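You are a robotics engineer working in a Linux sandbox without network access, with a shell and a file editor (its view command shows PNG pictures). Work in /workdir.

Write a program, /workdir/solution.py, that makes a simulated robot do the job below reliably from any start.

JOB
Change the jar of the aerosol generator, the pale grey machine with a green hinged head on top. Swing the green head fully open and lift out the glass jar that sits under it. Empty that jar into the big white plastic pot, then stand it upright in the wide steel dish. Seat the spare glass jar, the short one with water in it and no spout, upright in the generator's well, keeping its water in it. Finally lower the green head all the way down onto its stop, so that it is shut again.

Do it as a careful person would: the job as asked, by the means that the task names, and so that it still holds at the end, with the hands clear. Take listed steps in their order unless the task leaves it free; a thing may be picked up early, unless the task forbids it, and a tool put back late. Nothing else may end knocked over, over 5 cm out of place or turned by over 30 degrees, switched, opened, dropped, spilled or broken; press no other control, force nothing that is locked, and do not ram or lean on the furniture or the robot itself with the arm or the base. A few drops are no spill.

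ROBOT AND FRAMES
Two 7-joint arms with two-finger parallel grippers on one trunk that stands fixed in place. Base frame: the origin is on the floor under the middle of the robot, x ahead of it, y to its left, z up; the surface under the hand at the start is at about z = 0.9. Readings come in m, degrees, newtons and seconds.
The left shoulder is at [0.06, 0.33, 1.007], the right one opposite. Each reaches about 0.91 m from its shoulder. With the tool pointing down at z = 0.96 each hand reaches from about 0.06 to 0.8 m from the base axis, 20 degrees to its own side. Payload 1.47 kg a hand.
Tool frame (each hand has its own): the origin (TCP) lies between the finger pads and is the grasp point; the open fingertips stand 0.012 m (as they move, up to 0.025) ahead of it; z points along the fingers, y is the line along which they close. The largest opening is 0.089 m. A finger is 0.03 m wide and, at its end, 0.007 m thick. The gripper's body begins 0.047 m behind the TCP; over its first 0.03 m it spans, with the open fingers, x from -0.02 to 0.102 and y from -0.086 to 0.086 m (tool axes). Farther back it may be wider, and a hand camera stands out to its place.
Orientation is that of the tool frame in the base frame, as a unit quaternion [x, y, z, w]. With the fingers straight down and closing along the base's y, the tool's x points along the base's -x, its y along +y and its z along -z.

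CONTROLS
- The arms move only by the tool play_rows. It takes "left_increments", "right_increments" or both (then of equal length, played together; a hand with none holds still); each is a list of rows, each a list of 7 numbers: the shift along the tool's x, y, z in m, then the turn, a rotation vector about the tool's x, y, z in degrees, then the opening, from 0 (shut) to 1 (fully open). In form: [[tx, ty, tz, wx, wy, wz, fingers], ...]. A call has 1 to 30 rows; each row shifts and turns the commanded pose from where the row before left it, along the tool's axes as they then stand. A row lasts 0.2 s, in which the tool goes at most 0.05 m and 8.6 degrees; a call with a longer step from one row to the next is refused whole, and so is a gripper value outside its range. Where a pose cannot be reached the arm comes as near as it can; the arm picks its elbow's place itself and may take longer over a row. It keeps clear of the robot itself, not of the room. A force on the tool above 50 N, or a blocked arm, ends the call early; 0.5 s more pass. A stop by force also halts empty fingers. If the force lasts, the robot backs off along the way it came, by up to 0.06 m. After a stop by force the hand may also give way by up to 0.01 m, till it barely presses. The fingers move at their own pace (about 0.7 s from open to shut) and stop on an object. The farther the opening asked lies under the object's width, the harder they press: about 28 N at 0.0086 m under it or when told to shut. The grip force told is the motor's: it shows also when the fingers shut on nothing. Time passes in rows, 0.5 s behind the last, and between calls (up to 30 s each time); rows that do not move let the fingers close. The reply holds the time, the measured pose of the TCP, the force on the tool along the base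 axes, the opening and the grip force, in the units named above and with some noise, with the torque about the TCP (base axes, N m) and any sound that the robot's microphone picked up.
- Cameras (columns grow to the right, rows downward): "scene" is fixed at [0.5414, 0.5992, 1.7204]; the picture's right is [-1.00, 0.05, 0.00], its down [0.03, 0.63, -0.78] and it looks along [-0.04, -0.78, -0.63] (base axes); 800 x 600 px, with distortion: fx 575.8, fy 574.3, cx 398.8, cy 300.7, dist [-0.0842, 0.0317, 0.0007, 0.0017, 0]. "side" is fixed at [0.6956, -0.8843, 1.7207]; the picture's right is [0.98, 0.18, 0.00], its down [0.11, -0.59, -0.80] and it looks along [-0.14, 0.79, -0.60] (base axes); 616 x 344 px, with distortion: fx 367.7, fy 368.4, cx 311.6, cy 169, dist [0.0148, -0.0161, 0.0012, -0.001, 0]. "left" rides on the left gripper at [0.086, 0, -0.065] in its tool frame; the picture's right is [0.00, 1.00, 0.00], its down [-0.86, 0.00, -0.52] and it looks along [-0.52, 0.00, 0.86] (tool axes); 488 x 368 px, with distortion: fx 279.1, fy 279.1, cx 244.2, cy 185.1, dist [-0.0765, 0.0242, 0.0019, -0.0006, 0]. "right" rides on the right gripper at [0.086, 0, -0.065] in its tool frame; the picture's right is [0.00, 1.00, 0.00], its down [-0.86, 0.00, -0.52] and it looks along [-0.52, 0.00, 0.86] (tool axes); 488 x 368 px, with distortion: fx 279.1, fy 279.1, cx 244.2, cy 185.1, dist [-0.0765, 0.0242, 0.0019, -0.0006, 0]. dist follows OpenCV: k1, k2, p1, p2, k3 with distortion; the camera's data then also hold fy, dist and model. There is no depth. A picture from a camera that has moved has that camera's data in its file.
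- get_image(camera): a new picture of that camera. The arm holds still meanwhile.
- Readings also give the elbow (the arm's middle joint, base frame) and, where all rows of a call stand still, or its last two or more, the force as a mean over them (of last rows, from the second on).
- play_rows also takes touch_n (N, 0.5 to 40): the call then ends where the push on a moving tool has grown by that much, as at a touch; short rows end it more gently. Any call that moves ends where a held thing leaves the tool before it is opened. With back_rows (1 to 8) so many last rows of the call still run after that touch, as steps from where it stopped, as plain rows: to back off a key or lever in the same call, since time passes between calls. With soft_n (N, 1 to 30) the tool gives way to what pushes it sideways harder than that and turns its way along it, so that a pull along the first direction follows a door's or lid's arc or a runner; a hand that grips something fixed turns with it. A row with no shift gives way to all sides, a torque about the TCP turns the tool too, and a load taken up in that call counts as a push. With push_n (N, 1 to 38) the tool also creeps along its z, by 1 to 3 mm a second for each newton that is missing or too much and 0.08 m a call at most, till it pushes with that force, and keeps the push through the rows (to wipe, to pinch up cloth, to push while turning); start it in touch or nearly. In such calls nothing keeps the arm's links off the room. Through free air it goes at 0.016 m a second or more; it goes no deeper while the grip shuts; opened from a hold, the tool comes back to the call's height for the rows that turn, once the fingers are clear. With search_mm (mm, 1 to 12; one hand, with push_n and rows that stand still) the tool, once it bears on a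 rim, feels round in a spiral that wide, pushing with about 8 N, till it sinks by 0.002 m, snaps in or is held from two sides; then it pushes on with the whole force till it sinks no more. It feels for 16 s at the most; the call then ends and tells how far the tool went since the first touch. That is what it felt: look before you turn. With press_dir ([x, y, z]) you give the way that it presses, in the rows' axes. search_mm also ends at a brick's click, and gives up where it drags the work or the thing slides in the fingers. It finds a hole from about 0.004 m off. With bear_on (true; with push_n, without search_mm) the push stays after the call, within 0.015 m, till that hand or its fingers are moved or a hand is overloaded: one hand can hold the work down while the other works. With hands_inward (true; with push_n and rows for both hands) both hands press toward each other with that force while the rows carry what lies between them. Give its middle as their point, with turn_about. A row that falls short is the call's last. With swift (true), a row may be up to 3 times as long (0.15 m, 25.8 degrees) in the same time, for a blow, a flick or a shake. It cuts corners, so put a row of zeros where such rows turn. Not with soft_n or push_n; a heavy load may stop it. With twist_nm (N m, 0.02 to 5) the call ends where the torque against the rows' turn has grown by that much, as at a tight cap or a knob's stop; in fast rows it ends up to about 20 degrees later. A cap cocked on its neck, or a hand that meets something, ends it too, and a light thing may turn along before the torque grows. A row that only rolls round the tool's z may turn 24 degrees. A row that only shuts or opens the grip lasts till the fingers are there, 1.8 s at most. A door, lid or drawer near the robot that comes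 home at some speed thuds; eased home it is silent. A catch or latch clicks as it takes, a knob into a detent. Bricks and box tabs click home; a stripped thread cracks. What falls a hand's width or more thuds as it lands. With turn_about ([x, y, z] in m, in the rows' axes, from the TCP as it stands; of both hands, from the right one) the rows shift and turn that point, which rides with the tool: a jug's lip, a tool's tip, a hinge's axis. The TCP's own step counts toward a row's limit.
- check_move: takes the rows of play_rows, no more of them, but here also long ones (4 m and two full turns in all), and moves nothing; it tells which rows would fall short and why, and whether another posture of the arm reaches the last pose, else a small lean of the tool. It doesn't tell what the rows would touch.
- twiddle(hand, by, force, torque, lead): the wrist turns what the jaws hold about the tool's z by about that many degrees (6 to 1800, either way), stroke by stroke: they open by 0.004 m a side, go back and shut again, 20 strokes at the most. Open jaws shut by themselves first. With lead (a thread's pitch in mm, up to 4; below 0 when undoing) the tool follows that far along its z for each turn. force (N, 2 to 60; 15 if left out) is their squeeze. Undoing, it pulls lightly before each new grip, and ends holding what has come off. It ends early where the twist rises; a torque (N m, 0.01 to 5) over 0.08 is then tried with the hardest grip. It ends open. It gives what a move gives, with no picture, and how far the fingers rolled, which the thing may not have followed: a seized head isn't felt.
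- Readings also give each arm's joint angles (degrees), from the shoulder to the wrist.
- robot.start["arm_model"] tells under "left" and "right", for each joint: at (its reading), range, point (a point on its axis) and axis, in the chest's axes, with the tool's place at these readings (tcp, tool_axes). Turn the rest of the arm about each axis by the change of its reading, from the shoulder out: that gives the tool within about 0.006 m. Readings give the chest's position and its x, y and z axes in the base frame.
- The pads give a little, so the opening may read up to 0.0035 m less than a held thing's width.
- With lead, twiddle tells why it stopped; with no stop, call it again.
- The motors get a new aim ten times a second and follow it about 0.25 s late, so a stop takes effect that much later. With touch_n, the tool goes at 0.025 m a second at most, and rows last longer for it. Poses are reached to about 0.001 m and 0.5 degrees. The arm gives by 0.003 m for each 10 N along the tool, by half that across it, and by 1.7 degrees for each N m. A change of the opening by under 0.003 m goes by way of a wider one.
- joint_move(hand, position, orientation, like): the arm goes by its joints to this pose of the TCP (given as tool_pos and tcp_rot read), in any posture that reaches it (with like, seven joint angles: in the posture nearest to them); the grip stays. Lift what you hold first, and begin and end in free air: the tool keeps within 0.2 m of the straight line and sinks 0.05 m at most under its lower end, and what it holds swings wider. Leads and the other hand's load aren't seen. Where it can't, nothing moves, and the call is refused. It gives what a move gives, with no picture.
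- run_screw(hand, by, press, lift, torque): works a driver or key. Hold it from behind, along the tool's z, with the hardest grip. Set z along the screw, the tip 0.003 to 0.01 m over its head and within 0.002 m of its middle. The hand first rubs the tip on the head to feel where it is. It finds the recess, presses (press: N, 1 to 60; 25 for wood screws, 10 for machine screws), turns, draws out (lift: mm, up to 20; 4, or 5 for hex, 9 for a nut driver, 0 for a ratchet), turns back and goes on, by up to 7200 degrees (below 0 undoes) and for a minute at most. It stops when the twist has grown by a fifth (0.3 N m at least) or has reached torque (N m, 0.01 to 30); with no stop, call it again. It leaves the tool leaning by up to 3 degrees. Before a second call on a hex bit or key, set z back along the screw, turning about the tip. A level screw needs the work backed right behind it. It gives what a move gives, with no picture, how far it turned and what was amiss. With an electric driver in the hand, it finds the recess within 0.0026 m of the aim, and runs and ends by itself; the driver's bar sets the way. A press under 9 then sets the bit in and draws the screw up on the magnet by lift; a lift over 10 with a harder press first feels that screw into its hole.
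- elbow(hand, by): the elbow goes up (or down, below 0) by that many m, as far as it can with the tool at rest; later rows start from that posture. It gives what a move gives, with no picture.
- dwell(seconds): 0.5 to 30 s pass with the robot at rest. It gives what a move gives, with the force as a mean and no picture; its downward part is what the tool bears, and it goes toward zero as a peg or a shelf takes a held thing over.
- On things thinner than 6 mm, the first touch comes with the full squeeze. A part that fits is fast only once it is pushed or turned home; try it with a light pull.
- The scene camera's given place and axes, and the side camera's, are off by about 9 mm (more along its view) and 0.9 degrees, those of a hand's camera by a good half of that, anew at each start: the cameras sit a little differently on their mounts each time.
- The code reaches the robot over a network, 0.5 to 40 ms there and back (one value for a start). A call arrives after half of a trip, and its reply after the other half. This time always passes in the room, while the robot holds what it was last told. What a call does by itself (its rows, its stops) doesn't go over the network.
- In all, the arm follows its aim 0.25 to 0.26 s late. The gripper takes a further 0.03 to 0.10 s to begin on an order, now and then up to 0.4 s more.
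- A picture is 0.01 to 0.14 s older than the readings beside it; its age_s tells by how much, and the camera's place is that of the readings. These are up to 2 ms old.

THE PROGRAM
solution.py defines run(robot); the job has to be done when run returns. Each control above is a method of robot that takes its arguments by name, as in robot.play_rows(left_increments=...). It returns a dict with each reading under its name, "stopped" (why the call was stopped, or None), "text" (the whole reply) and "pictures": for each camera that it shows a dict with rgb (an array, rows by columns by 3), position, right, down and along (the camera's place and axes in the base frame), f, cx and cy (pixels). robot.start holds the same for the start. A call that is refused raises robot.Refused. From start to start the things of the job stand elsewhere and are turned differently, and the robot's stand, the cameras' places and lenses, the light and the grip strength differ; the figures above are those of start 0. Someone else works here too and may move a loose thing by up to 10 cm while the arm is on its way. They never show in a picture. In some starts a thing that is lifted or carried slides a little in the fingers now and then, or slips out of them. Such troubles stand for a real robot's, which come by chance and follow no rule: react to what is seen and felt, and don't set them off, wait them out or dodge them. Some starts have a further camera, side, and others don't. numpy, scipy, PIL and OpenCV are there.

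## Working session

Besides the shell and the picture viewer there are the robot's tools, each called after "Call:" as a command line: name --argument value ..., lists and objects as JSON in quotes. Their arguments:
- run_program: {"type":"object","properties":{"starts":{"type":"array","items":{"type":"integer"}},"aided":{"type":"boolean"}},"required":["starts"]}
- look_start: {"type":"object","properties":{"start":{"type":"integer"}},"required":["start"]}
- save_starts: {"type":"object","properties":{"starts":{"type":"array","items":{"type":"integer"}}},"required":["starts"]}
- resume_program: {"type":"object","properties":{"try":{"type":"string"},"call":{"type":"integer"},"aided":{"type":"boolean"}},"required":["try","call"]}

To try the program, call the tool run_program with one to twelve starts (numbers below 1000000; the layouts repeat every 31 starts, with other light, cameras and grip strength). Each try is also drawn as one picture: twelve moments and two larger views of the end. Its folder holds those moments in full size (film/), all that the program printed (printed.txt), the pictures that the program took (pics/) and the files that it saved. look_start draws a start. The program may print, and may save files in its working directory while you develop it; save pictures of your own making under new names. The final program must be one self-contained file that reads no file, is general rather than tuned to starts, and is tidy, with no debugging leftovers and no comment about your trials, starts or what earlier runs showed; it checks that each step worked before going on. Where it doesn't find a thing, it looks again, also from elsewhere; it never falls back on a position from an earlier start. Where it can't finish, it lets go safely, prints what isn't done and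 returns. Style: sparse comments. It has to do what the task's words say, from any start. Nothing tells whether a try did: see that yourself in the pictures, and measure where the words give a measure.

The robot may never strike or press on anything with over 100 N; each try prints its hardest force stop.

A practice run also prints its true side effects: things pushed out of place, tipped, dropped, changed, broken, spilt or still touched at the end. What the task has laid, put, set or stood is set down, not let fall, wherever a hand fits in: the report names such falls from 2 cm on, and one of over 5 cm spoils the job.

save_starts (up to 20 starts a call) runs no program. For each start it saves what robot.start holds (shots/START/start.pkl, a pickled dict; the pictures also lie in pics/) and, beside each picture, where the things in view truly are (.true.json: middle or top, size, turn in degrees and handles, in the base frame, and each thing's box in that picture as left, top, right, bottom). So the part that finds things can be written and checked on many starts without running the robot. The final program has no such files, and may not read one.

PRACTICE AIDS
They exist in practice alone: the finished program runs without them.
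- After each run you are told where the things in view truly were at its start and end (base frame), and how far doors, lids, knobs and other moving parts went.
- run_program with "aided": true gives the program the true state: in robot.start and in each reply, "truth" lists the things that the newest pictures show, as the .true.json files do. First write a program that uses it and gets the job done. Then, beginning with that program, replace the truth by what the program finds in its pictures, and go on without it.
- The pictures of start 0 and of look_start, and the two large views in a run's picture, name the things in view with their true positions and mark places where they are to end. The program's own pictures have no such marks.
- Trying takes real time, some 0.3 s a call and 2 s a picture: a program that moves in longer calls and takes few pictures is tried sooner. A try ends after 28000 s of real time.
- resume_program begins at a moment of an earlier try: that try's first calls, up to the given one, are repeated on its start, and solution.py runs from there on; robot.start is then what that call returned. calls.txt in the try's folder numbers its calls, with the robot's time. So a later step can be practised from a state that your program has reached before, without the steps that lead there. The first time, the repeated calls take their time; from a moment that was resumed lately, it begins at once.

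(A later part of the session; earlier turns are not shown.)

```bash
cd /workdir && cat src/a_core.py
```

```text
"""Changes the jar of the aerosol generator."""
from contextlib import suppress
from itertools import product

import cv2
import numpy as np
from scipy import ndimage
from scipy.optimize import least_squares
from scipy.spatial.transform import Rotation

TABLE = 0.9
UP = np.array([0.0, 0.0, 1.0])
SIDES = ("left", "right")

JAR_R, JAR_H = 0.034, 0.079
WATER_R, WATER_LEVEL, JAR_FLOOR = 0.032, 0.021, 0.005
POT_R, POT_H = 0.061, 0.13
DISH_R, DISH_H, DISH_FLOOR = 0.074, 0.042, 0.014
OLD, SPARE, POT, DISH = "old jar", "spare jar", "pot", "dish"
SIZES = {OLD: (JAR_R, JAR_H), SPARE: (JAR_R, JAR_H), POT: (POT_R, POT_H), DISH: (DISH_R, DISH_H)}

# The generator's frame: origin in the middle of the well's floor, x toward the hinge.
WELL_H = 0.1
RING_R, RING_H = 0.0439, 0.0185
PIVOT = np.array([0.089, 0.0, 0.09])
PINCH = np.array([-0.064, 0.0, 0.094])
PLATE = np.array([[-0.0492, -0.0394, 0.0824], [0.0936, 0.0394, 0.1]])
PLATE_ROUNDING = 0.004
TAB_WIDTH = 0.036
HEAD_OPEN = 100.0

MAX_OPENING = 0.0886
GRIP_HEIGHT = 0.046
CARRY_Z = 1.075
CLEAR = 0.055


class Failure(Exception):
    pass


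class Slipped(Exception):
    pass


# ---------------------------------------------------------------- geometry

def vec(x, y, z):
    return np.stack(np.broadcast_arrays(x, y, z), -1).astype(float)


def heading(azimuth):
    a = np.radians(azimuth)
    return vec(np.cos(a), np.sin(a), 0.0)


def turn(axis, degrees):
    return Rotation.from_rotvec(np.asarray(axis) * np.radians(degrees)[..., None]).as_matrix()


def apply(rot, v):
    return (rot @ np.asarray(v)[..., None])[..., 0]


def facing(azimuth, pitch):
    """Tool axes with the fingers closing level and the camera on top; pitch is downward."""
    a, p = np.radians(azimuth), np.radians(pitch)
    x = vec(np.sin(p) * np.cos(a), np.sin(p) * np.sin(a), np.cos(p))
    z = vec(np.cos(p) * np.cos(a), np.cos(p) * np.sin(a), -np.sin(p))
    return np.stack([x, np.cross(z, x), z], -1)


def rotvec(rot):
    return Rotation.from_matrix(rot).as_rotvec()


def wrap(degrees):
    return (np.asarray(degrees) + 180.0) % 360.0 - 180.0


def tip_ahead(opening):
    """How far the fingertips stand ahead of the TCP; they swing on 55 mm links."""
    return np.sqrt(0.055 ** 2 - (0.0355 - (MAX_OPENING - opening) / 2) ** 2) - 0.030


def line(a, b):
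    """The straight path between two poses, as a function on 0..1."""
    spin = rotvec(np.swapaxes(a[1], -1, -2) @ b[1])
    return lambda t: (a[0] + (b[0] - a[0]) * t, a[1] @ Rotation.from_rotvec(spin * t).as_matrix())


def steps_for(path, step, degrees):
    poses = [path(t) for t in np.linspace(0, 1, 7)]
    most = 0.0
    for (p0, r0), (p1, r1) in zip(poses, poses[1:]):
        angle = np.linalg.norm(rotvec(np.swapaxes(r0, -1, -2) @ r1), axis=-1).max()
        most = max(most, np.linalg.norm(p1 - p0, axis=-1).max() / step, np.degrees(angle) / degrees)
    return max(1, int(np.ceil(6 * most)))


def above(foot, azimuth=0.0, back=0.0):
    return foot * [1, 1, 0] + UP * CARRY_Z - heading(azimuth) * back


def in_well(foot):
    return foot[2] > TABLE + WELL_H / 2


def pour_foot(pot, azimuth, aside):
    return pot + UP * (POT_H + 0.025) - heading(azimuth + aside) * (JAR_R + 0.012)


class Generator:
    def __init__(self, well, yaw, angle=0.0):
        self.well, self.yaw, self.angle = np.array(well, float), float(yaw), float(angle)
        self.axes = turn(UP, self.yaw)

    def door(self, azimuth):
        """Where a jar's foot passes on its way into or out of the well."""
        return above(self.well, self.yaw + wrap(azimuth - self.yaw) / 2, 0.12)

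    def point(self, local):
        return self.well + np.asarray(local) @ self.axes.T

    def head_point(self, local, angle):
        return self.point(PIVOT + (np.asarray(local) - PIVOT) @ turn([0, 1, 0], angle).T)

    def head_frame(self):
        return self.head_point([0, 0, 0], self.angle), self.axes @ turn([0, 1, 0], self.angle)

    def view_pose(self, angle):
        t = angle / HEAD_OPEN
        return self.point([-0.14 + 0.11 * t, 0, 0.17 + 0.065 * t]), facing(self.yaw, 24.0 - 21.0 * t)

    def pinch_pose(self, angle, back=0.0, tilt=12.0):
        """The fingertips on the tab's edges; the tab swivels between them as the head swings."""
        rot = facing(self.yaw, tilt * (1 - angle / HEAD_OPEN) - 5.0 * angle / HEAD_OPEN)
        depth = 0.004 - 0.001 * angle / HEAD_OPEN
        return self.head_point(PINCH, angle) + rot @ [0.009, 0, depth - tip_ahead(TAB_WIDTH) - back], rot

    def swing(self, start, end):
        return lambda t: self.pinch_pose(start + (end - start) * t)

    def press_pose(self, stop, gap):
        """Shut fingertips `gap` off the head where it lies on a stop, on the side that pushes it there."""
        if stop == HEAD_OPEN:
            rot, edge = facing(self.yaw, -5.0), self.head_point([-0.042, 0, 0.083 - gap], stop)
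        else:
            rot, edge = facing(self.yaw, 25.0), self.head_point([-0.06, 0, 0.098 + gap], stop)
        return edge + rot @ [0.015, 0, -tip_ahead(0.0)], rot


class Grasp:
    """A jar in the fingers: the tool's pitch with the jar upright, and the TCP from the jar's foot."""

    def __init__(self, pitch, ahead=-0.003, height=GRIP_HEIGHT, level=WATER_LEVEL, rim=JAR_H):
        self.pitch, self.ahead, self.height, self.level, self.rim = pitch, ahead, height, level, rim

    def pose(self, foot, azimuth, back=0.0):
        rot = facing(azimuth, self.pitch)
        return foot + heading(azimuth) * self.ahead + UP * self.height - rot[..., 2] * back, rot

    def carry(self, foot0, azimuth0, foot1, azimuth1):
        return lambda t: self.pose(foot0 + (foot1 - foot0) * t, azimuth0 + wrap(azimuth1 - azimuth0) * t)

    def pouring(self, pot, azimuth, aside, tilt):
        """The jar tipped about its lip over the pot, `aside` degrees off the way the hand points."""
        way = heading(azimuth + aside)
        lip = pot + UP * (POT_H + max(JAR_H * np.cos(np.radians(tilt)) + 0.025, 0.05)) - way * 0.012
        p, rot = self.pose(lip - UP * JAR_H - way * JAR_R, azimuth)
        tip = turn(np.cross(UP, way), tilt)
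        return lip + apply(tip, p - lip), tip @ rot


# ---------------------------------------------------------------- arm model and planning

# Balls round the right arm's links (the left is its mirror image): link, middle from the shoulder with all
# joints at zero, radius.
LINK_BALLS = np.array([
    (0, 0, 0, -0.2, 0.06), (0, 0, 0, -0.1, 0.056), (1, 0, 0, 0, 0.062),
    (2, 0, 0.065, 0, 0.06), (2, 0, 0.07, 0.055, 0.057), (2, 0, 0.066, 0.11, 0.057), (2, 0, 0.015, 0.13, 0.06),
    (2, 0, 0, 0.19, 0.054),
    (3, 0.012, 0.005, 0.255, 0.058), (3, 0.045, 0.018, 0.293, 0.058), (3, 0.052, -0.015, 0.293, 0.054),
    (4, 0.052, -0.066, 0.293, 0.054), (4, 0.012, -0.07, 0.333, 0.054), (4, -0.025, -0.06, 0.372, 0.056),
    (4, -0.025, -0.008, 0.38, 0.058), (4, -0.025, -0.01, 0.44, 0.056),
    (5, -0.025, 0, 0.495, 0.052), (5, -0.025, -0.042, 0.535, 0.044), (5, -0.025, -0.05, 0.585, 0.044),
    (5, -0.025, -0.046, 0.635, 0.047),
    (6, -0.025, 0.012, 0.635, 0.05), (6, -0.065, 0.005, 0.645, 0.05), (6, -0.101, 0, 0.625, 0.046),
    (6, -0.101, 0, 0.68, 0.045)])
# Balls round the hand in the tool frame.
HAND_BALLS = np.array(
    [[0, 0, -0.16, 0.047], [0.092, 0, -0.076, 0.02], [0.06, 0, -0.105, 0.016], [-0.044, 0, -0.102, 0.022]]
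    + [[0, s * y, z, r] for s in (1, -1) for y, z, r in (
        (0.02, -0.108, 0.038), (0.064, -0.062, 0.022), (0.026, -0.068, 0.021),
        (0.056, -0.03, 0.016), (0.046, -0.002, 0.014))])
MAST_BALLS = np.array([[-0.08, 0, z, 0.04] for z in np.arange(0.8, 1.5, 0.06)] + [[-0.07, 0, 1.56, 0.12]])


class Arm:
    """Kinematics for many postures at once (rows of q, in radians)."""

    def __init__(self, start, side):
        model = start["arm_model"][side]
        chest_axes = np.array(start["chest axes"]).T
        chest = np.array(start["chest position"])
        self.zero = np.radians(model["at"])
        self.low, self.high = np.radians(model["range"]).T
        self.points = np.array(model["point"]) @ chest_axes.T + chest
        axes = np.array(model["axis"]) @ chest_axes.T
        self.axes = axes / np.linalg.norm(axes, axis=1)[:, None]
        self.cross = np.array([np.cross(np.eye(3), a) for a in self.axes])
        self.tcp = chest_axes @ model["tcp"] + chest
        self.tool = Rotation.from_matrix(chest_axes @ np.array(model["tool_axes"]).T).as_matrix()
        self.shoulder = self.points[1]
        self.link = np.r_[LINK_BALLS[:, 0].astype(int), [7] * len(HAND_BALLS)]
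        self.radii = np.r_[LINK_BALLS[:, 4], HAND_BALLS[:, 3]]
        rots, shifts = self.frames(np.zeros((1, 7)))
        links = LINK_BALLS[:, 0].astype(int)
        middles = LINK_BALLS[:, 1:4] * [1, 1 if side == "right" else -1, 1] + self.shoulder - shifts[0, links]
        self.middles = np.r_[apply(np.swapaxes(rots[0, links], 1, 2), middles),
                             self.tcp + HAND_BALLS[:, :3] @ self.tool.T]

    def frames(self, q):
        rots, shifts = [np.broadcast_to(np.eye(3), (len(q), 3, 3))], [np.zeros((len(q), 3))]
        for i, k in enumerate(self.cross):
            a = (q[:, i] - self.zero[i])[:, None, None]
            rots.append(rots[-1] @ (np.eye(3) + np.sin(a) * k + (1 - np.cos(a)) * (k @ k)))
            shifts.append(shifts[-1] + (rots[-2] - rots[-1]) @ self.points[i])
        return np.stack(rots, 1), np.stack(shifts, 1)

    def pose(self, q):
        rots, shifts = self.frames(q)
        return rots[:, 7] @ self.tcp + shifts[:, 7], rots[:, 7] @ self.tool

    def balls(self, q):
        rots, shifts = self.frames(q)
        return np.einsum("nbij,bj->nbi", rots[:, self.link], self.middles) + shifts[:, self.link]

    def rates(self, q):
        """The tool's pose, how each joint moves it, and how each joint lifts the elbow."""
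        rots, shifts = self.frames(q)
        p = rots[:, 7] @ self.tcp + shifts[:, 7]
        axes = np.einsum("nbij,bj->nbi", rots[:, :7], self.axes)
        points = np.einsum("nbij,bj->nbi", rots[:, :7], self.points) + shifts[:, :7]
        lift = np.cross(axes, points[:, 3:4] - points)[..., 2] * (np.arange(7) < 3)
        return (p, rots[:, 7] @ self.tool), np.concatenate([np.cross(axes, p[:, None] - points), axes], 2), lift

    @staticmethod
    def least_change(rates, motion):
        square = np.swapaxes(rates, 1, 2) @ rates + 1e-5 * np.eye(6)
        return (rates @ np.linalg.solve(square, motion[..., None]))[..., 0]

    def toward(self, q, pose, rounds=2):
        """Least-change steps to a pose, as the robot takes them; gives the postures and their misses."""
        for k in range(rounds + 1):
            (p, rot), rates, _ = self.rates(q)
            error = np.c_[pose[0] - p, rotvec(pose[1] @ np.swapaxes(rot, 1, 2))]
            if k == rounds:
                return q, np.linalg.norm(error * [1, 1, 1, 0.2, 0.2, 0.2], axis=1)
            dq = self.least_change(rates, error)
            q = np.clip(q + dq / np.maximum(1.0, np.abs(dq).max(1, keepdims=True) / 0.6), self.low, self.high)

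    def over_shoulder(self, pose):
        """With the wrist there, raising the elbow would swing it far round for a few millimetres of height."""
        return np.linalg.norm((pose[0] - 0.22 * pose[1][..., 2] - self.shoulder)[..., :2], axis=-1) < 0.11

    def raising(self, q):
        """The postures on the elbow's way up, with the tool at rest; it stops just short of the top."""
        pose, postures, heights = self.pose(q), [], []
        for _ in range(11):
            rots, shifts = self.frames(q)
            postures.append(q)
            heights.append(rots[:, 3, 2] @ self.points[3] + shifts[:, 3, 2])
            _, rates, lift = self.rates(q)
            way = lift - self.least_change(rates, np.einsum("nj,njk->nk", lift, rates))
            q = self.toward(q + 0.25 * way / (np.linalg.norm(way, axis=1, keepdims=True) + 1e-9), pose, 1)[0]
        left = np.max(heights, 0) - heights
        last = np.argmax(left < 0.0035, 0) * (left[0] > 0.005) * ~self.over_shoulder(pose)
        return [np.array(postures)[last * k // 3, np.arange(len(q))] for k in (1, 2, 3)]


def box_distance(points, low, high):
    d = np.maximum(np.asarray(low) - points, points - np.asarray(high))
    return np.linalg.norm(np.maximum(d, 0), axis=-1) + np.minimum(d.max(-1), 0)


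class Room:
    """What the arms have to keep clear of."""
    CELL = 0.01
    CORNER = np.array([0.1, -0.9, TABLE])
    SHAPE = (90, 180, 45)

    def __init__(self):
        self.generator = None
        self.feet = {}
        self.heights = self.clutter = None

    @classmethod
    def cells(cls):
        x, y = (np.indices(cls.SHAPE[:2]) + 0.5) * cls.CELL
        return cls.CORNER + vec(x, y, 0.0)

    @classmethod
    def gaps(cls, name, foot):
        return np.linalg.norm((cls.cells() - foot)[..., :2], axis=2) - SIZES[name][0]

    def in_dish(self, name):
        return name not in (POT, DISH) and np.linalg.norm(self.feet[name] - self.feet[DISH]) < DISH_R

    def set_clutter(self, heights):
        self.heights = heights
        free = (np.arange(self.SHAPE[2]) + 0.5) * self.CELL > heights[..., None]
        self.clutter = (ndimage.distance_transform_edt(free) * self.CELL - 0.002).astype(np.float32)

    def trim_clutter(self):
        """Clutter is mapped wider than it is; this takes a cell off it close round the things of the job."""
        near = np.min([self.gaps(*thing) for thing in self.feet.items()], 0) < 0.06
        self.set_clutter(np.where(near, ndimage.minimum_filter(self.heights, 3), self.heights))

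    def distance(self, points, ignore=()):
        d = box_distance(points, [0.14, -2, 0], [2, 2, TABLE])
        if self.clutter is None:
            d = np.minimum(d, box_distance(points, [0.22, -2, 0], [2, 2, TABLE + 0.15]))
            d = np.minimum(d, 0.68 - points[..., 0])
        else:
            cells = (points - self.CORNER) / self.CELL - 0.5
            outside = np.linalg.norm(cells - np.clip(cells, 0, np.array(self.SHAPE) - 1), axis=-1) * self.CELL
            field = ndimage.map_coordinates(self.clutter, np.moveaxis(cells, -1, 0), order=1, mode="nearest")
            d = np.minimum(d, field + outside)
        if self.generator is None:
            return np.minimum(d, 0.45 - points[..., 0] + np.maximum(0.35 - np.abs(points[..., 1]), 0))
        local = (points - self.generator.well) @ self.generator.axes
        boxes = [([-0.09, -0.09, -0.1], [0.115, 0.09, 0.0]),  # body
                 ([0.055, -0.05, 0.0], [0.115, 0.05, 0.11]),  # hinge post
                 ([0.045, -2, 0.37], [1, 2, 1]),  # shelf
                 ([0.2, -2, -1], [1, 2, 1]),  # wall
                 ([-0.28, 0.7, -1], [1, 2, 1])]  # tall apparatus at the bench's far end
        for low, high in boxes:
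            d = np.minimum(d, box_distance(local, low, high))
        if "head" not in ignore:
            local = PIVOT + (local - PIVOT) @ turn([0, 1, 0], self.generator.angle)
            d = np.minimum(d, box_distance(local, [-0.078, -0.042, 0.08], [0.095, 0.042, 0.125]))
            d = np.minimum(d, box_distance(local, [0.011, -0.005, 0.014], [0.021, 0.005, 0.08]))  # dip tube
        for name, foot in self.feet.items():
            if name not in ignore:
                radius, height = SIZES[name]
                side = np.linalg.norm(points[..., :2] - foot[:2], axis=-1) - radius
                top = points[..., 2] - foot[2] - height
                d = np.minimum(d, np.hypot(np.maximum(side, 0), np.maximum(top, 0))
                               + np.minimum(np.maximum(side, top), 0))
        return d


class Plans:
    """Candidate ways of doing a move, each followed through the arm model and given a cost."""
    TOO_COSTLY = 8.0

    def __init__(self, arm, room, others, q, **choices):
        self.arm, self.room, self.others = arm, room, others
        self.q = q
        self.choices = choices
        self.worst = np.zeros((len(q), 4))
        self.extra = np.zeros(len(q))
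        self.wary = room.clutter is None and np.degrees(q[0, 0]) > -70

    def __getitem__(self, name):
        return self.choices[name]

    def cost(self):
        return ((self.worst ** 2) @ [4.0, 2.0, 2.0, 1.0] + self.extra
                + self.TOO_COSTLY * (self.worst[:, :3].max(1) >= 1))

    def select(self, index):
        self.q, self.worst, self.extra = self.q[index], self.worst[index], self.extra[index]
        self.choices = {name: values[index] for name, values in self.choices.items()}

    def keep(self, count):
        self.select(np.argsort(self.cost())[:count])

    def branch(self, count):
        self.select(np.arange(count) % len(self.q))
        return count

    def best(self):
        cost = self.cost()
        k = int(np.argmin(cost))
        choices = {name: values[k] for name, values in self.choices.items()}
        return dict(choices, cost=cost[k], worst=self.worst[k], q=self.q[k])

    def crowding(self, q, ignore=(), loaded=False):
        """Nearness to the room, to the robot itself and to the joints' ends; 1 means touching."""
        arm = self.arm
        balls, radii, link = arm.balls(q), arm.radii, arm.link
        if loaded:
            balls = np.concatenate([balls, balls[:, [-1, -6]].mean(1, keepdims=True)], 1)
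            radii, link = np.r_[radii, 0.05], np.r_[link, 7]
        moving = link >= 2
        moving[len(arm.link):] = loaded == "clear"
        gaps = self.room.distance(balls[:, moving], ignore) - radii[moving]
        room = (1 - gaps / np.where(link[moving] == 7, 0.02, 0.045)).max(1)

        def gap(a, ra, b, rb):
            square = (a ** 2).sum(-1)[..., None] + (b ** 2).sum(-1)[..., None, :] - 2 * a @ np.swapaxes(b, -1, -2)
            return (np.sqrt(np.maximum(square, 0)) - ra[:, None] - rb).min((1, 2))

        own = np.minimum(gap(balls[:, link >= 5], radii[link >= 5], balls[:, link <= 2], radii[link <= 2]),
                         gap(balls[:, link == 7], radii[link == 7], balls[:, link == 3], radii[link == 3]))
        own = np.minimum(own, gap(balls[:, link >= 3], radii[link >= 3], self.others[:, :3], self.others[:, 3]) - 0.022)
        wrist = gap(balls[:, link == 7][:, 1:], radii[link == 7][1:], balls[:, link == 5], radii[link == 5])
        ends = np.degrees(np.minimum(q - arm.low, arm.high - q)).min(1)
        if self.wary:
            # Turned far out, the shoulder's bulge sweeps the bench's edge, where something unseen may stand.
            ends = np.minimum(ends, 70 + np.degrees(q[:, 0]))
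        return np.c_[room, np.maximum(1 - (own - 0.01) / 0.05, 1 - wrist / 0.03), 1 - (ends - 3) / 22].clip(0)

    def check(self, allowed=0.0, **context):
        crowding = self.crowding(self.q, **context)
        self.worst[:, :3] = np.maximum(self.worst[:, :3], np.where(crowding > allowed, crowding, 0))

    def raise_elbow(self, **context):
        start = self.q
        for self.q in self.arm.raising(start):
            self.check(**context)
        self.extra += 0.03 * np.linalg.norm(self.q - start, axis=1)

    def follow(self, path, stride=1.0, leaving=False, **context):
        """With `leaving`, nearness that is there already isn't counted while it fades."""
        allowed = self.crowding(self.q[:1], **context) + 0.02 if leaving else 0.0
        count = steps_for(path, 0.03 * stride, 7.0 * stride)
        last = path(0.0)
        for t in np.linspace(0, 1, count + 1)[1:]:
            pose = path(t)
            q, miss = self.arm.toward(self.q, pose)
            if np.mean(miss > 0.001) > 0.2:
                q, miss = self.arm.toward(q, pose, 3)
            moved = np.linalg.norm(q - self.q, axis=1)
            size = (np.linalg.norm(pose[0] - last[0], axis=-1) / 0.2 + 0.02
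                    + np.linalg.norm(rotvec(np.swapaxes(last[1], -1, -2) @ pose[1]), axis=-1))
            self.q, last = q, pose
            self.extra += 0.015 * moved + np.where(miss > 0.002, self.TOO_COSTLY, 0)
            self.worst[:, 3] = np.maximum(self.worst[:, 3], (moved / size - 2.5) / 5)
            self.check(allowed * (t < 1), **context)
```

```bash
cd /workdir && cat src/c_hand.py src/d_plan.py
```

```text
# ---------------------------------------------------------------- one hand

class Hand:
    PARKED = np.radians([-42.0, -26.0, -15.0, 84.0, -9.0, 116.0, 10.0])

    def __init__(self, job, side):
        self.job, self.robot, self.side = job, job.robot, side
        self.arm = Arm(job.robot.start, side)
        self.fingers = 1.0
        self.aim = self.pose
        self.parked = False
        self.grasp = None

    def read(self, name):
        return np.array(self.job.reading[f"{self.side}_{name}"], float)

    @property
    def pose(self):
        return self.read("tool_pos"), Rotation.from_quat(self.read("tcp_rot")).as_matrix()

    @property
    def q(self):
        return np.radians(self.read("joint angles"))

    @property
    def opening(self):
        return float(self.read("opening"))

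    @property
    def azimuth(self):
        across = self.aim[1][:, 1]
        return float(np.degrees(np.arctan2(across[0], -across[1])))

    @property
    def foot(self):
        return self.aim[0] - self.grasp.pose(0.0, self.azimuth)[0]

    def balls(self, q=None):
        return np.c_[self.arm.balls((self.q if q is None else q)[None])[0], self.arm.radii]

    def shifted(self, shift):
        return self.aim[0] + shift, self.aim[1]

    def backed(self, distance):
        return self.shifted(-self.aim[1][:, 2] * distance)

    def call(self, control, **arguments):
        self.job.reading = control(**arguments)
        if self.grasp and self.opening < 2 * JAR_R - 0.007:
            self.grasp, self.aim = None, self.pose
            raise Slipped
        return self.job.reading["stopped"]

    def rest(self, seconds=0.5):
        self.call(self.robot.dwell, seconds=seconds)

    def play(self, rows, **options):
        return self.call(self.robot.play_rows, **{self.side + "_increments": rows}, **options)

    def set_fingers(self, width):
        self.fingers = float(np.clip(width / MAX_OPENING, 0, 1))
        self.play([[0, 0, 0, 0, 0, 0, self.fingers]] * 3)

    def feel_down(self):
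        """Feels round under a light push for the hole that the held thing has just missed."""
        self.play([[0, 0, 0, 0, 0, 0, self.fingers]] * 3, push_n=5, search_mm=6, press_dir=(-UP @ self.aim[1]).tolist())
        self.aim = self.pose

    def raise_elbow(self):
        if self.arm.over_shoulder(self.aim):
            self.rest()
        elif self.call(self.robot.elbow, hand=self.side, by=0.3):
            self.aim = self.pose

    def rows(self, path, step, degrees):
        count = steps_for(path, step, degrees)
        times = np.linspace(0, 1, count + 1)
        if count > 2:
            pace = np.r_[0.3, 0.7, np.ones(count - 1), 0.7, 0.3]
            times = np.r_[0, np.cumsum(pace)] / pace.sum()
        poses = [self.aim] + [path(t) for t in times[1:]]
        rows = []
        for a, b in zip(poses, poses[1:]):
            piece = line(a, b)
            parts = steps_for(piece, 0.049, 8.5)
            for k in range(parts):
                (p0, r0), (p1, r1) = piece(k / parts), piece((k + 1) / parts)
                row = [*(r0.T @ (p1 - p0)), *np.degrees(rotvec(r0.T @ r1)), self.fingers]
                rows.append(([float(v) for v in row], (p1, r1)))
        return rows

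    def move(self, path, step=0.03, degrees=6.0, touch=None):
        """Follows a path (or goes straight to a pose); tells whether it got to the end."""
        rows = self.rows(path if callable(path) else line(self.aim, path), step, degrees)
        options = {"touch_n": touch} if touch else {}
        for k in range(0, len(rows), 30):
            stopped = self.play([row for row, _ in rows[k:k + 30]], **options)
            self.aim = rows[k:k + 30][-1][1]
            p, rot = self.pose
            if (stopped or "out of reach" in self.job.reading["text"] or np.linalg.norm(p - self.aim[0]) > 0.012
                    or np.linalg.norm(rotvec(rot.T @ self.aim[1])) > 0.1):
                self.rest()
                self.aim = self.pose
                return False
        if np.linalg.norm(self.read("ft_force")) < 5:
            # Small errors would add up from move to move.
            self.aim = self.pose[0], self.aim[1]
        return True

    def must(self, path, **options):
        if not self.move(path, **options):
            raise Failure(f"the {self.side} arm was stopped on its way")

    def carrying(self, foot, azimuth=None):
        return self.grasp.carry(self.foot, self.azimuth, foot, self.azimuth if azimuth is None else azimuth)

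    def travel(self, plan):
        def leg(goal, **options):
            return self.job.planner.still_free(self, goal, plan) and self.move(goal, **options)

        self.parked = False
        for name in ("via", "entry"):
            if not leg((plan[name], plan[name + " axes"]), step=0.045, degrees=8.0):
                return False
            self.raise_elbow()
        return not plan["descent"] or leg(self.shifted(-UP * plan["descent"]), touch=5)


# ---------------------------------------------------------------- ways of doing each step

class Planner:
    POUR_TILT = 118.0
    STAND_OFF = 0.09

    def __init__(self, job):
        self.job, self.room, self.rng = job, job.room, job.rng
        self.best_pours = {}

    def plans(self, hand, count, other_parked, **choices):
        other = self.job.other(hand)
        others = np.r_[other.balls(other.PARKED if other_parked and not other.parked else None), MAST_BALLS]
        choices = {name: np.broadcast_to(v, (count,) + np.shape(v)[1:]) for name, v in choices.items()}
        return Plans(hand.arm, self.room, others, np.tile(hand.q, (count, 1)), **choices)

    def travel(self, hand, goal, count, descent=0.0, other_parked=True, **choices):
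        """Ways to the goal poses by a random waypoint, with the elbow raised there and over the goal."""
        entry = np.broadcast_to(goal[0] + UP * descent, (count, 3)), np.broadcast_to(goal[1], (count, 3, 3))
        p, rot = line(hand.aim, entry)(0.5)
        noise = self.rng.normal(size=(count, 5)) * self.rng.uniform(0, 1, (count, 1))
        p[:, 2] = np.maximum(p[:, 2], self.rng.uniform(1.12, 1.3, count))
        via = (p + noise[:, :3] * [0.1, 0.12, 0.03],
               turn(UP, noise[:, 3] * 150) @ rot @ turn([0, 1, 0], noise[:, 4] * 35))
        plans = self.plans(hand, count, other_parked, descent=descent, **choices)
        plans.choices.update({"via": via[0], "via axes": via[1], "entry": entry[0], "entry axes": entry[1]})
        plans.follow(line(hand.aim, via), 1.8, leaving=True)
        plans.keep(count * 2 // 3)
        plans.raise_elbow()
        plans.follow(line((plans["via"], plans["via axes"]), (plans["entry"], plans["entry axes"])), 1.8)
        plans.keep(count // 3)
        plans.raise_elbow()
        entry = plans["entry"], plans["entry axes"]
        plans.follow(line(entry, (entry[0] - UP * descent, entry[1])))
        return plans

    def still_free(self, hand, goal, plan):
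        """Follows a leg of a plan again, more finely and from the posture that the arm really has."""
        plans = self.plans(hand, 1, False)
        plans.follow(line(hand.aim, goal), 0.8, leaving=True)
        return plans.worst[0, 0] < np.clip(plan["worst"][0] + 0.15, 0.5, 1.0)

    def park(self, hand):
        plans = self.travel(hand, hand.arm.pose(hand.PARKED[None]), 240, other_parked=False)
        plans.extra += 0.3 * np.linalg.norm(plans.q - hand.PARKED, axis=1)
        return plans.best()

    def unwind(self, hand):
        """A way to some free pose in which the joints are less wound up."""
        count = 600
        share = self.rng.uniform(0.3, 1.0, (count, 1))
        places, axes = hand.arm.pose(hand.q + (hand.PARKED - hand.q) * share + self.rng.normal(0, 0.3, (count, 7)))
        places[:, 2] = np.maximum(places[:, 2], 1.2)
        plans = self.travel(hand, (places, axes), count, other_parked=False)
        plans.extra += np.linalg.norm(plans.q - hand.PARKED, axis=1)
        return plans.best()

    def view(self, hand, place, azimuth, pitch):
        count = 300
        off = self.rng.normal(size=(count, 4)) * self.rng.uniform(0, 1, (count, 1))
        pose = place + off[:, :3] * [0.04, 0.04, 0.02], facing(azimuth + off[:, 3] * 12, pitch)
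        plans = self.travel(hand, pose, count, other_parked=False, off=np.linalg.norm(off, axis=1))
        plans.extra += 0.5 * plans["off"]
        return plans.best()

    def view_of(self, hand, foot):
        count = 600
        rot = facing(self.rng.uniform(-180, 180, count), self.rng.uniform(45, 85, count))
        return self.travel(hand, (foot + UP * 0.03 - rot[..., 2] * 0.33, rot), count, other_parked=False).best()

    def head(self, stop, hand, chosen=None):
        gen = self.room.generator
        view, near = gen.view_pose(gen.angle), gen.pinch_pose(gen.angle, 0.05)
        plans = self.plans(hand, 1, False) if chosen else self.travel(hand, view, 300)
        for path in (line(view, near), line(near, gen.pinch_pose(gen.angle)), gen.swing(gen.angle, stop),
                     line(gen.pinch_pose(stop), gen.view_pose(stop))):
            plans.follow(path, ignore=("head",))
        return plans.best()

    def errand(self, name, hand, chosen=None):
        """Picking up a jar and all that is still to do with it; with `chosen`, by that grasp from close by."""
        gen, foot = self.room.generator, self.room.feet[name]
        near = (name, DISH) if self.room.in_dish(name) else (name,)
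        if chosen:
            plans = self.plans(hand, 1, False, pick=chosen["pick"], pitch=chosen["pitch"])
            plans.follow(line(hand.aim, Grasp(chosen["pitch"]).pose(foot, chosen["pick"], 0.1)), leaving=True)
        else:
            count = 1200
            pick = gen.yaw + self.rng.uniform(-1, 1, count) * (38 if in_well(foot) else 160)
            pitch = self.rng.uniform(25, 36, count)
            plans = self.travel(hand, Grasp(pitch).pose(foot, pick, 0.1), count, 0.1, pick=pick, pitch=pitch)
        grasp = Grasp(plans["pitch"])
        plans.follow(line(grasp.pose(foot, plans["pick"], 0.1), grasp.pose(foot, plans["pick"])), ignore=near)
        plans.extra += 0.002 * (plans["pitch"] - 31) ** 2
        plans.keep(100)
        plans.choices.update(foot=np.tile(foot, (len(plans.q), 1)), azimuth=plans["pick"])
        self.carry(plans, foot + UP * CLEAR, plans["pick"], name, low=True)
        self.carry(plans, gen.door(plans["pick"]) if in_well(foot) else above(foot), plans["pick"], name, low=True)
        plans.keep(50)
        return self.onward(plans, name)

    def holding(self, hand):
        return self.plans(hand, 1, False, pitch=hand.grasp.pitch, foot=hand.foot[None], azimuth=hand.azimuth)

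    def onward(self, plans, name):
        if name == SPARE:
            return self.seat(plans, name)
        if not self.job.emptied:
            self.pour(plans, self.room.feet[POT])
        plan = self.set_down(plans, self.room.feet[DISH] + UP * DISH_FLOOR, name)
        if "pour" in plan:
            self.best_pours[plans.arm] = plan["pour"], plan["aside"]
        return plan

    def carry(self, plans, foot, azimuth, *ignore, low=False):
        foot = np.broadcast_to(foot, plans["foot"].shape)
        path = Grasp(plans["pitch"]).carry(plans["foot"], plans["azimuth"], foot, azimuth)
        plans.follow(path, ignore=ignore, loaded=True if low else "clear")
        plans.choices.update(foot=foot, azimuth=azimuth)

    def pour(self, plans, pot):
        count = plans.branch(900)
        ways = self.rng.uniform(-1, 1, (count, 2)) * [150, 75]
        if plans.arm in self.best_pours:
            # The free ways may be few, so some tries go round the best one found so far.
            ways[:30] = self.best_pours[plans.arm] + self.rng.normal(size=(30, 2)) * np.linspace(0, 10, 30)[:, None]
            ways[:30, 0] = wrap(ways[:30, 0] - plans["azimuth"][:30])
        plans.choices.update(pour=plans["azimuth"] + ways[:, 0].clip(-150, 150), aside=ways[:, 1].clip(-75, 75))
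        self.carry(plans, above(pot, plans["pour"], self.STAND_OFF + JAR_R), plans["pour"], OLD)
        plans.keep(400)
        plans.raise_elbow(ignore=(OLD,), loaded=True)
        self.carry(plans, pour_foot(pot, plans["pour"], plans["aside"]), plans["pour"], OLD, low=True)
        for a, b in ((0.0, self.POUR_TILT), (self.POUR_TILT, 0.0)):
            grasp = Grasp(plans["pitch"])
            plans.follow(lambda t: grasp.pouring(pot, plans["pour"], plans["aside"], a + (b - a) * t),
                         ignore=(OLD,), loaded=True)
            plans.keep(50)
        self.carry(plans, above(plans["foot"]), plans["pour"], OLD, low=True)

    def set_down(self, plans, place, name):
        count = plans.branch(560)
        plans.choices["down"] = plans["azimuth"] + self.rng.uniform(-170, 170, count)
        self.carry(plans, above(place, plans["down"], self.STAND_OFF), plans["down"], name)
        plans.keep(200)
        plans.raise_elbow(ignore=(name,), loaded=True)
        self.carry(plans, above(place), plans["down"], name)
        self.carry(plans, place, plans["down"], name, DISH, low=True)
        grasp = Grasp(plans["pitch"])
        left = grasp.pose(place, plans["down"], 0.1)
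        plans.follow(line(grasp.pose(place, plans["down"]), left), ignore=(name, DISH))
        plans.follow(line(left, (left[0] + UP * 0.07, left[1])), ignore=(name, DISH))
        return plans.best()

    def seat(self, plans, name):
        gen = self.room.generator
        count = plans.branch(400)
        azimuth = plans.choices["seat"] = gen.yaw + self.rng.uniform(-40, 40, count)
        self.carry(plans, gen.door(azimuth), azimuth, name)
        plans.raise_elbow(ignore=(name,), loaded=True)
        self.carry(plans, gen.well + UP * CLEAR, azimuth, name, low=True)
        self.carry(plans, gen.well, azimuth, name, low=True)
        grasp = Grasp(plans["pitch"])
        plans.follow(line(grasp.pose(gen.well, azimuth), grasp.pose(gen.well, azimuth, 0.1)), ignore=(name,))
        return plans.best()
```

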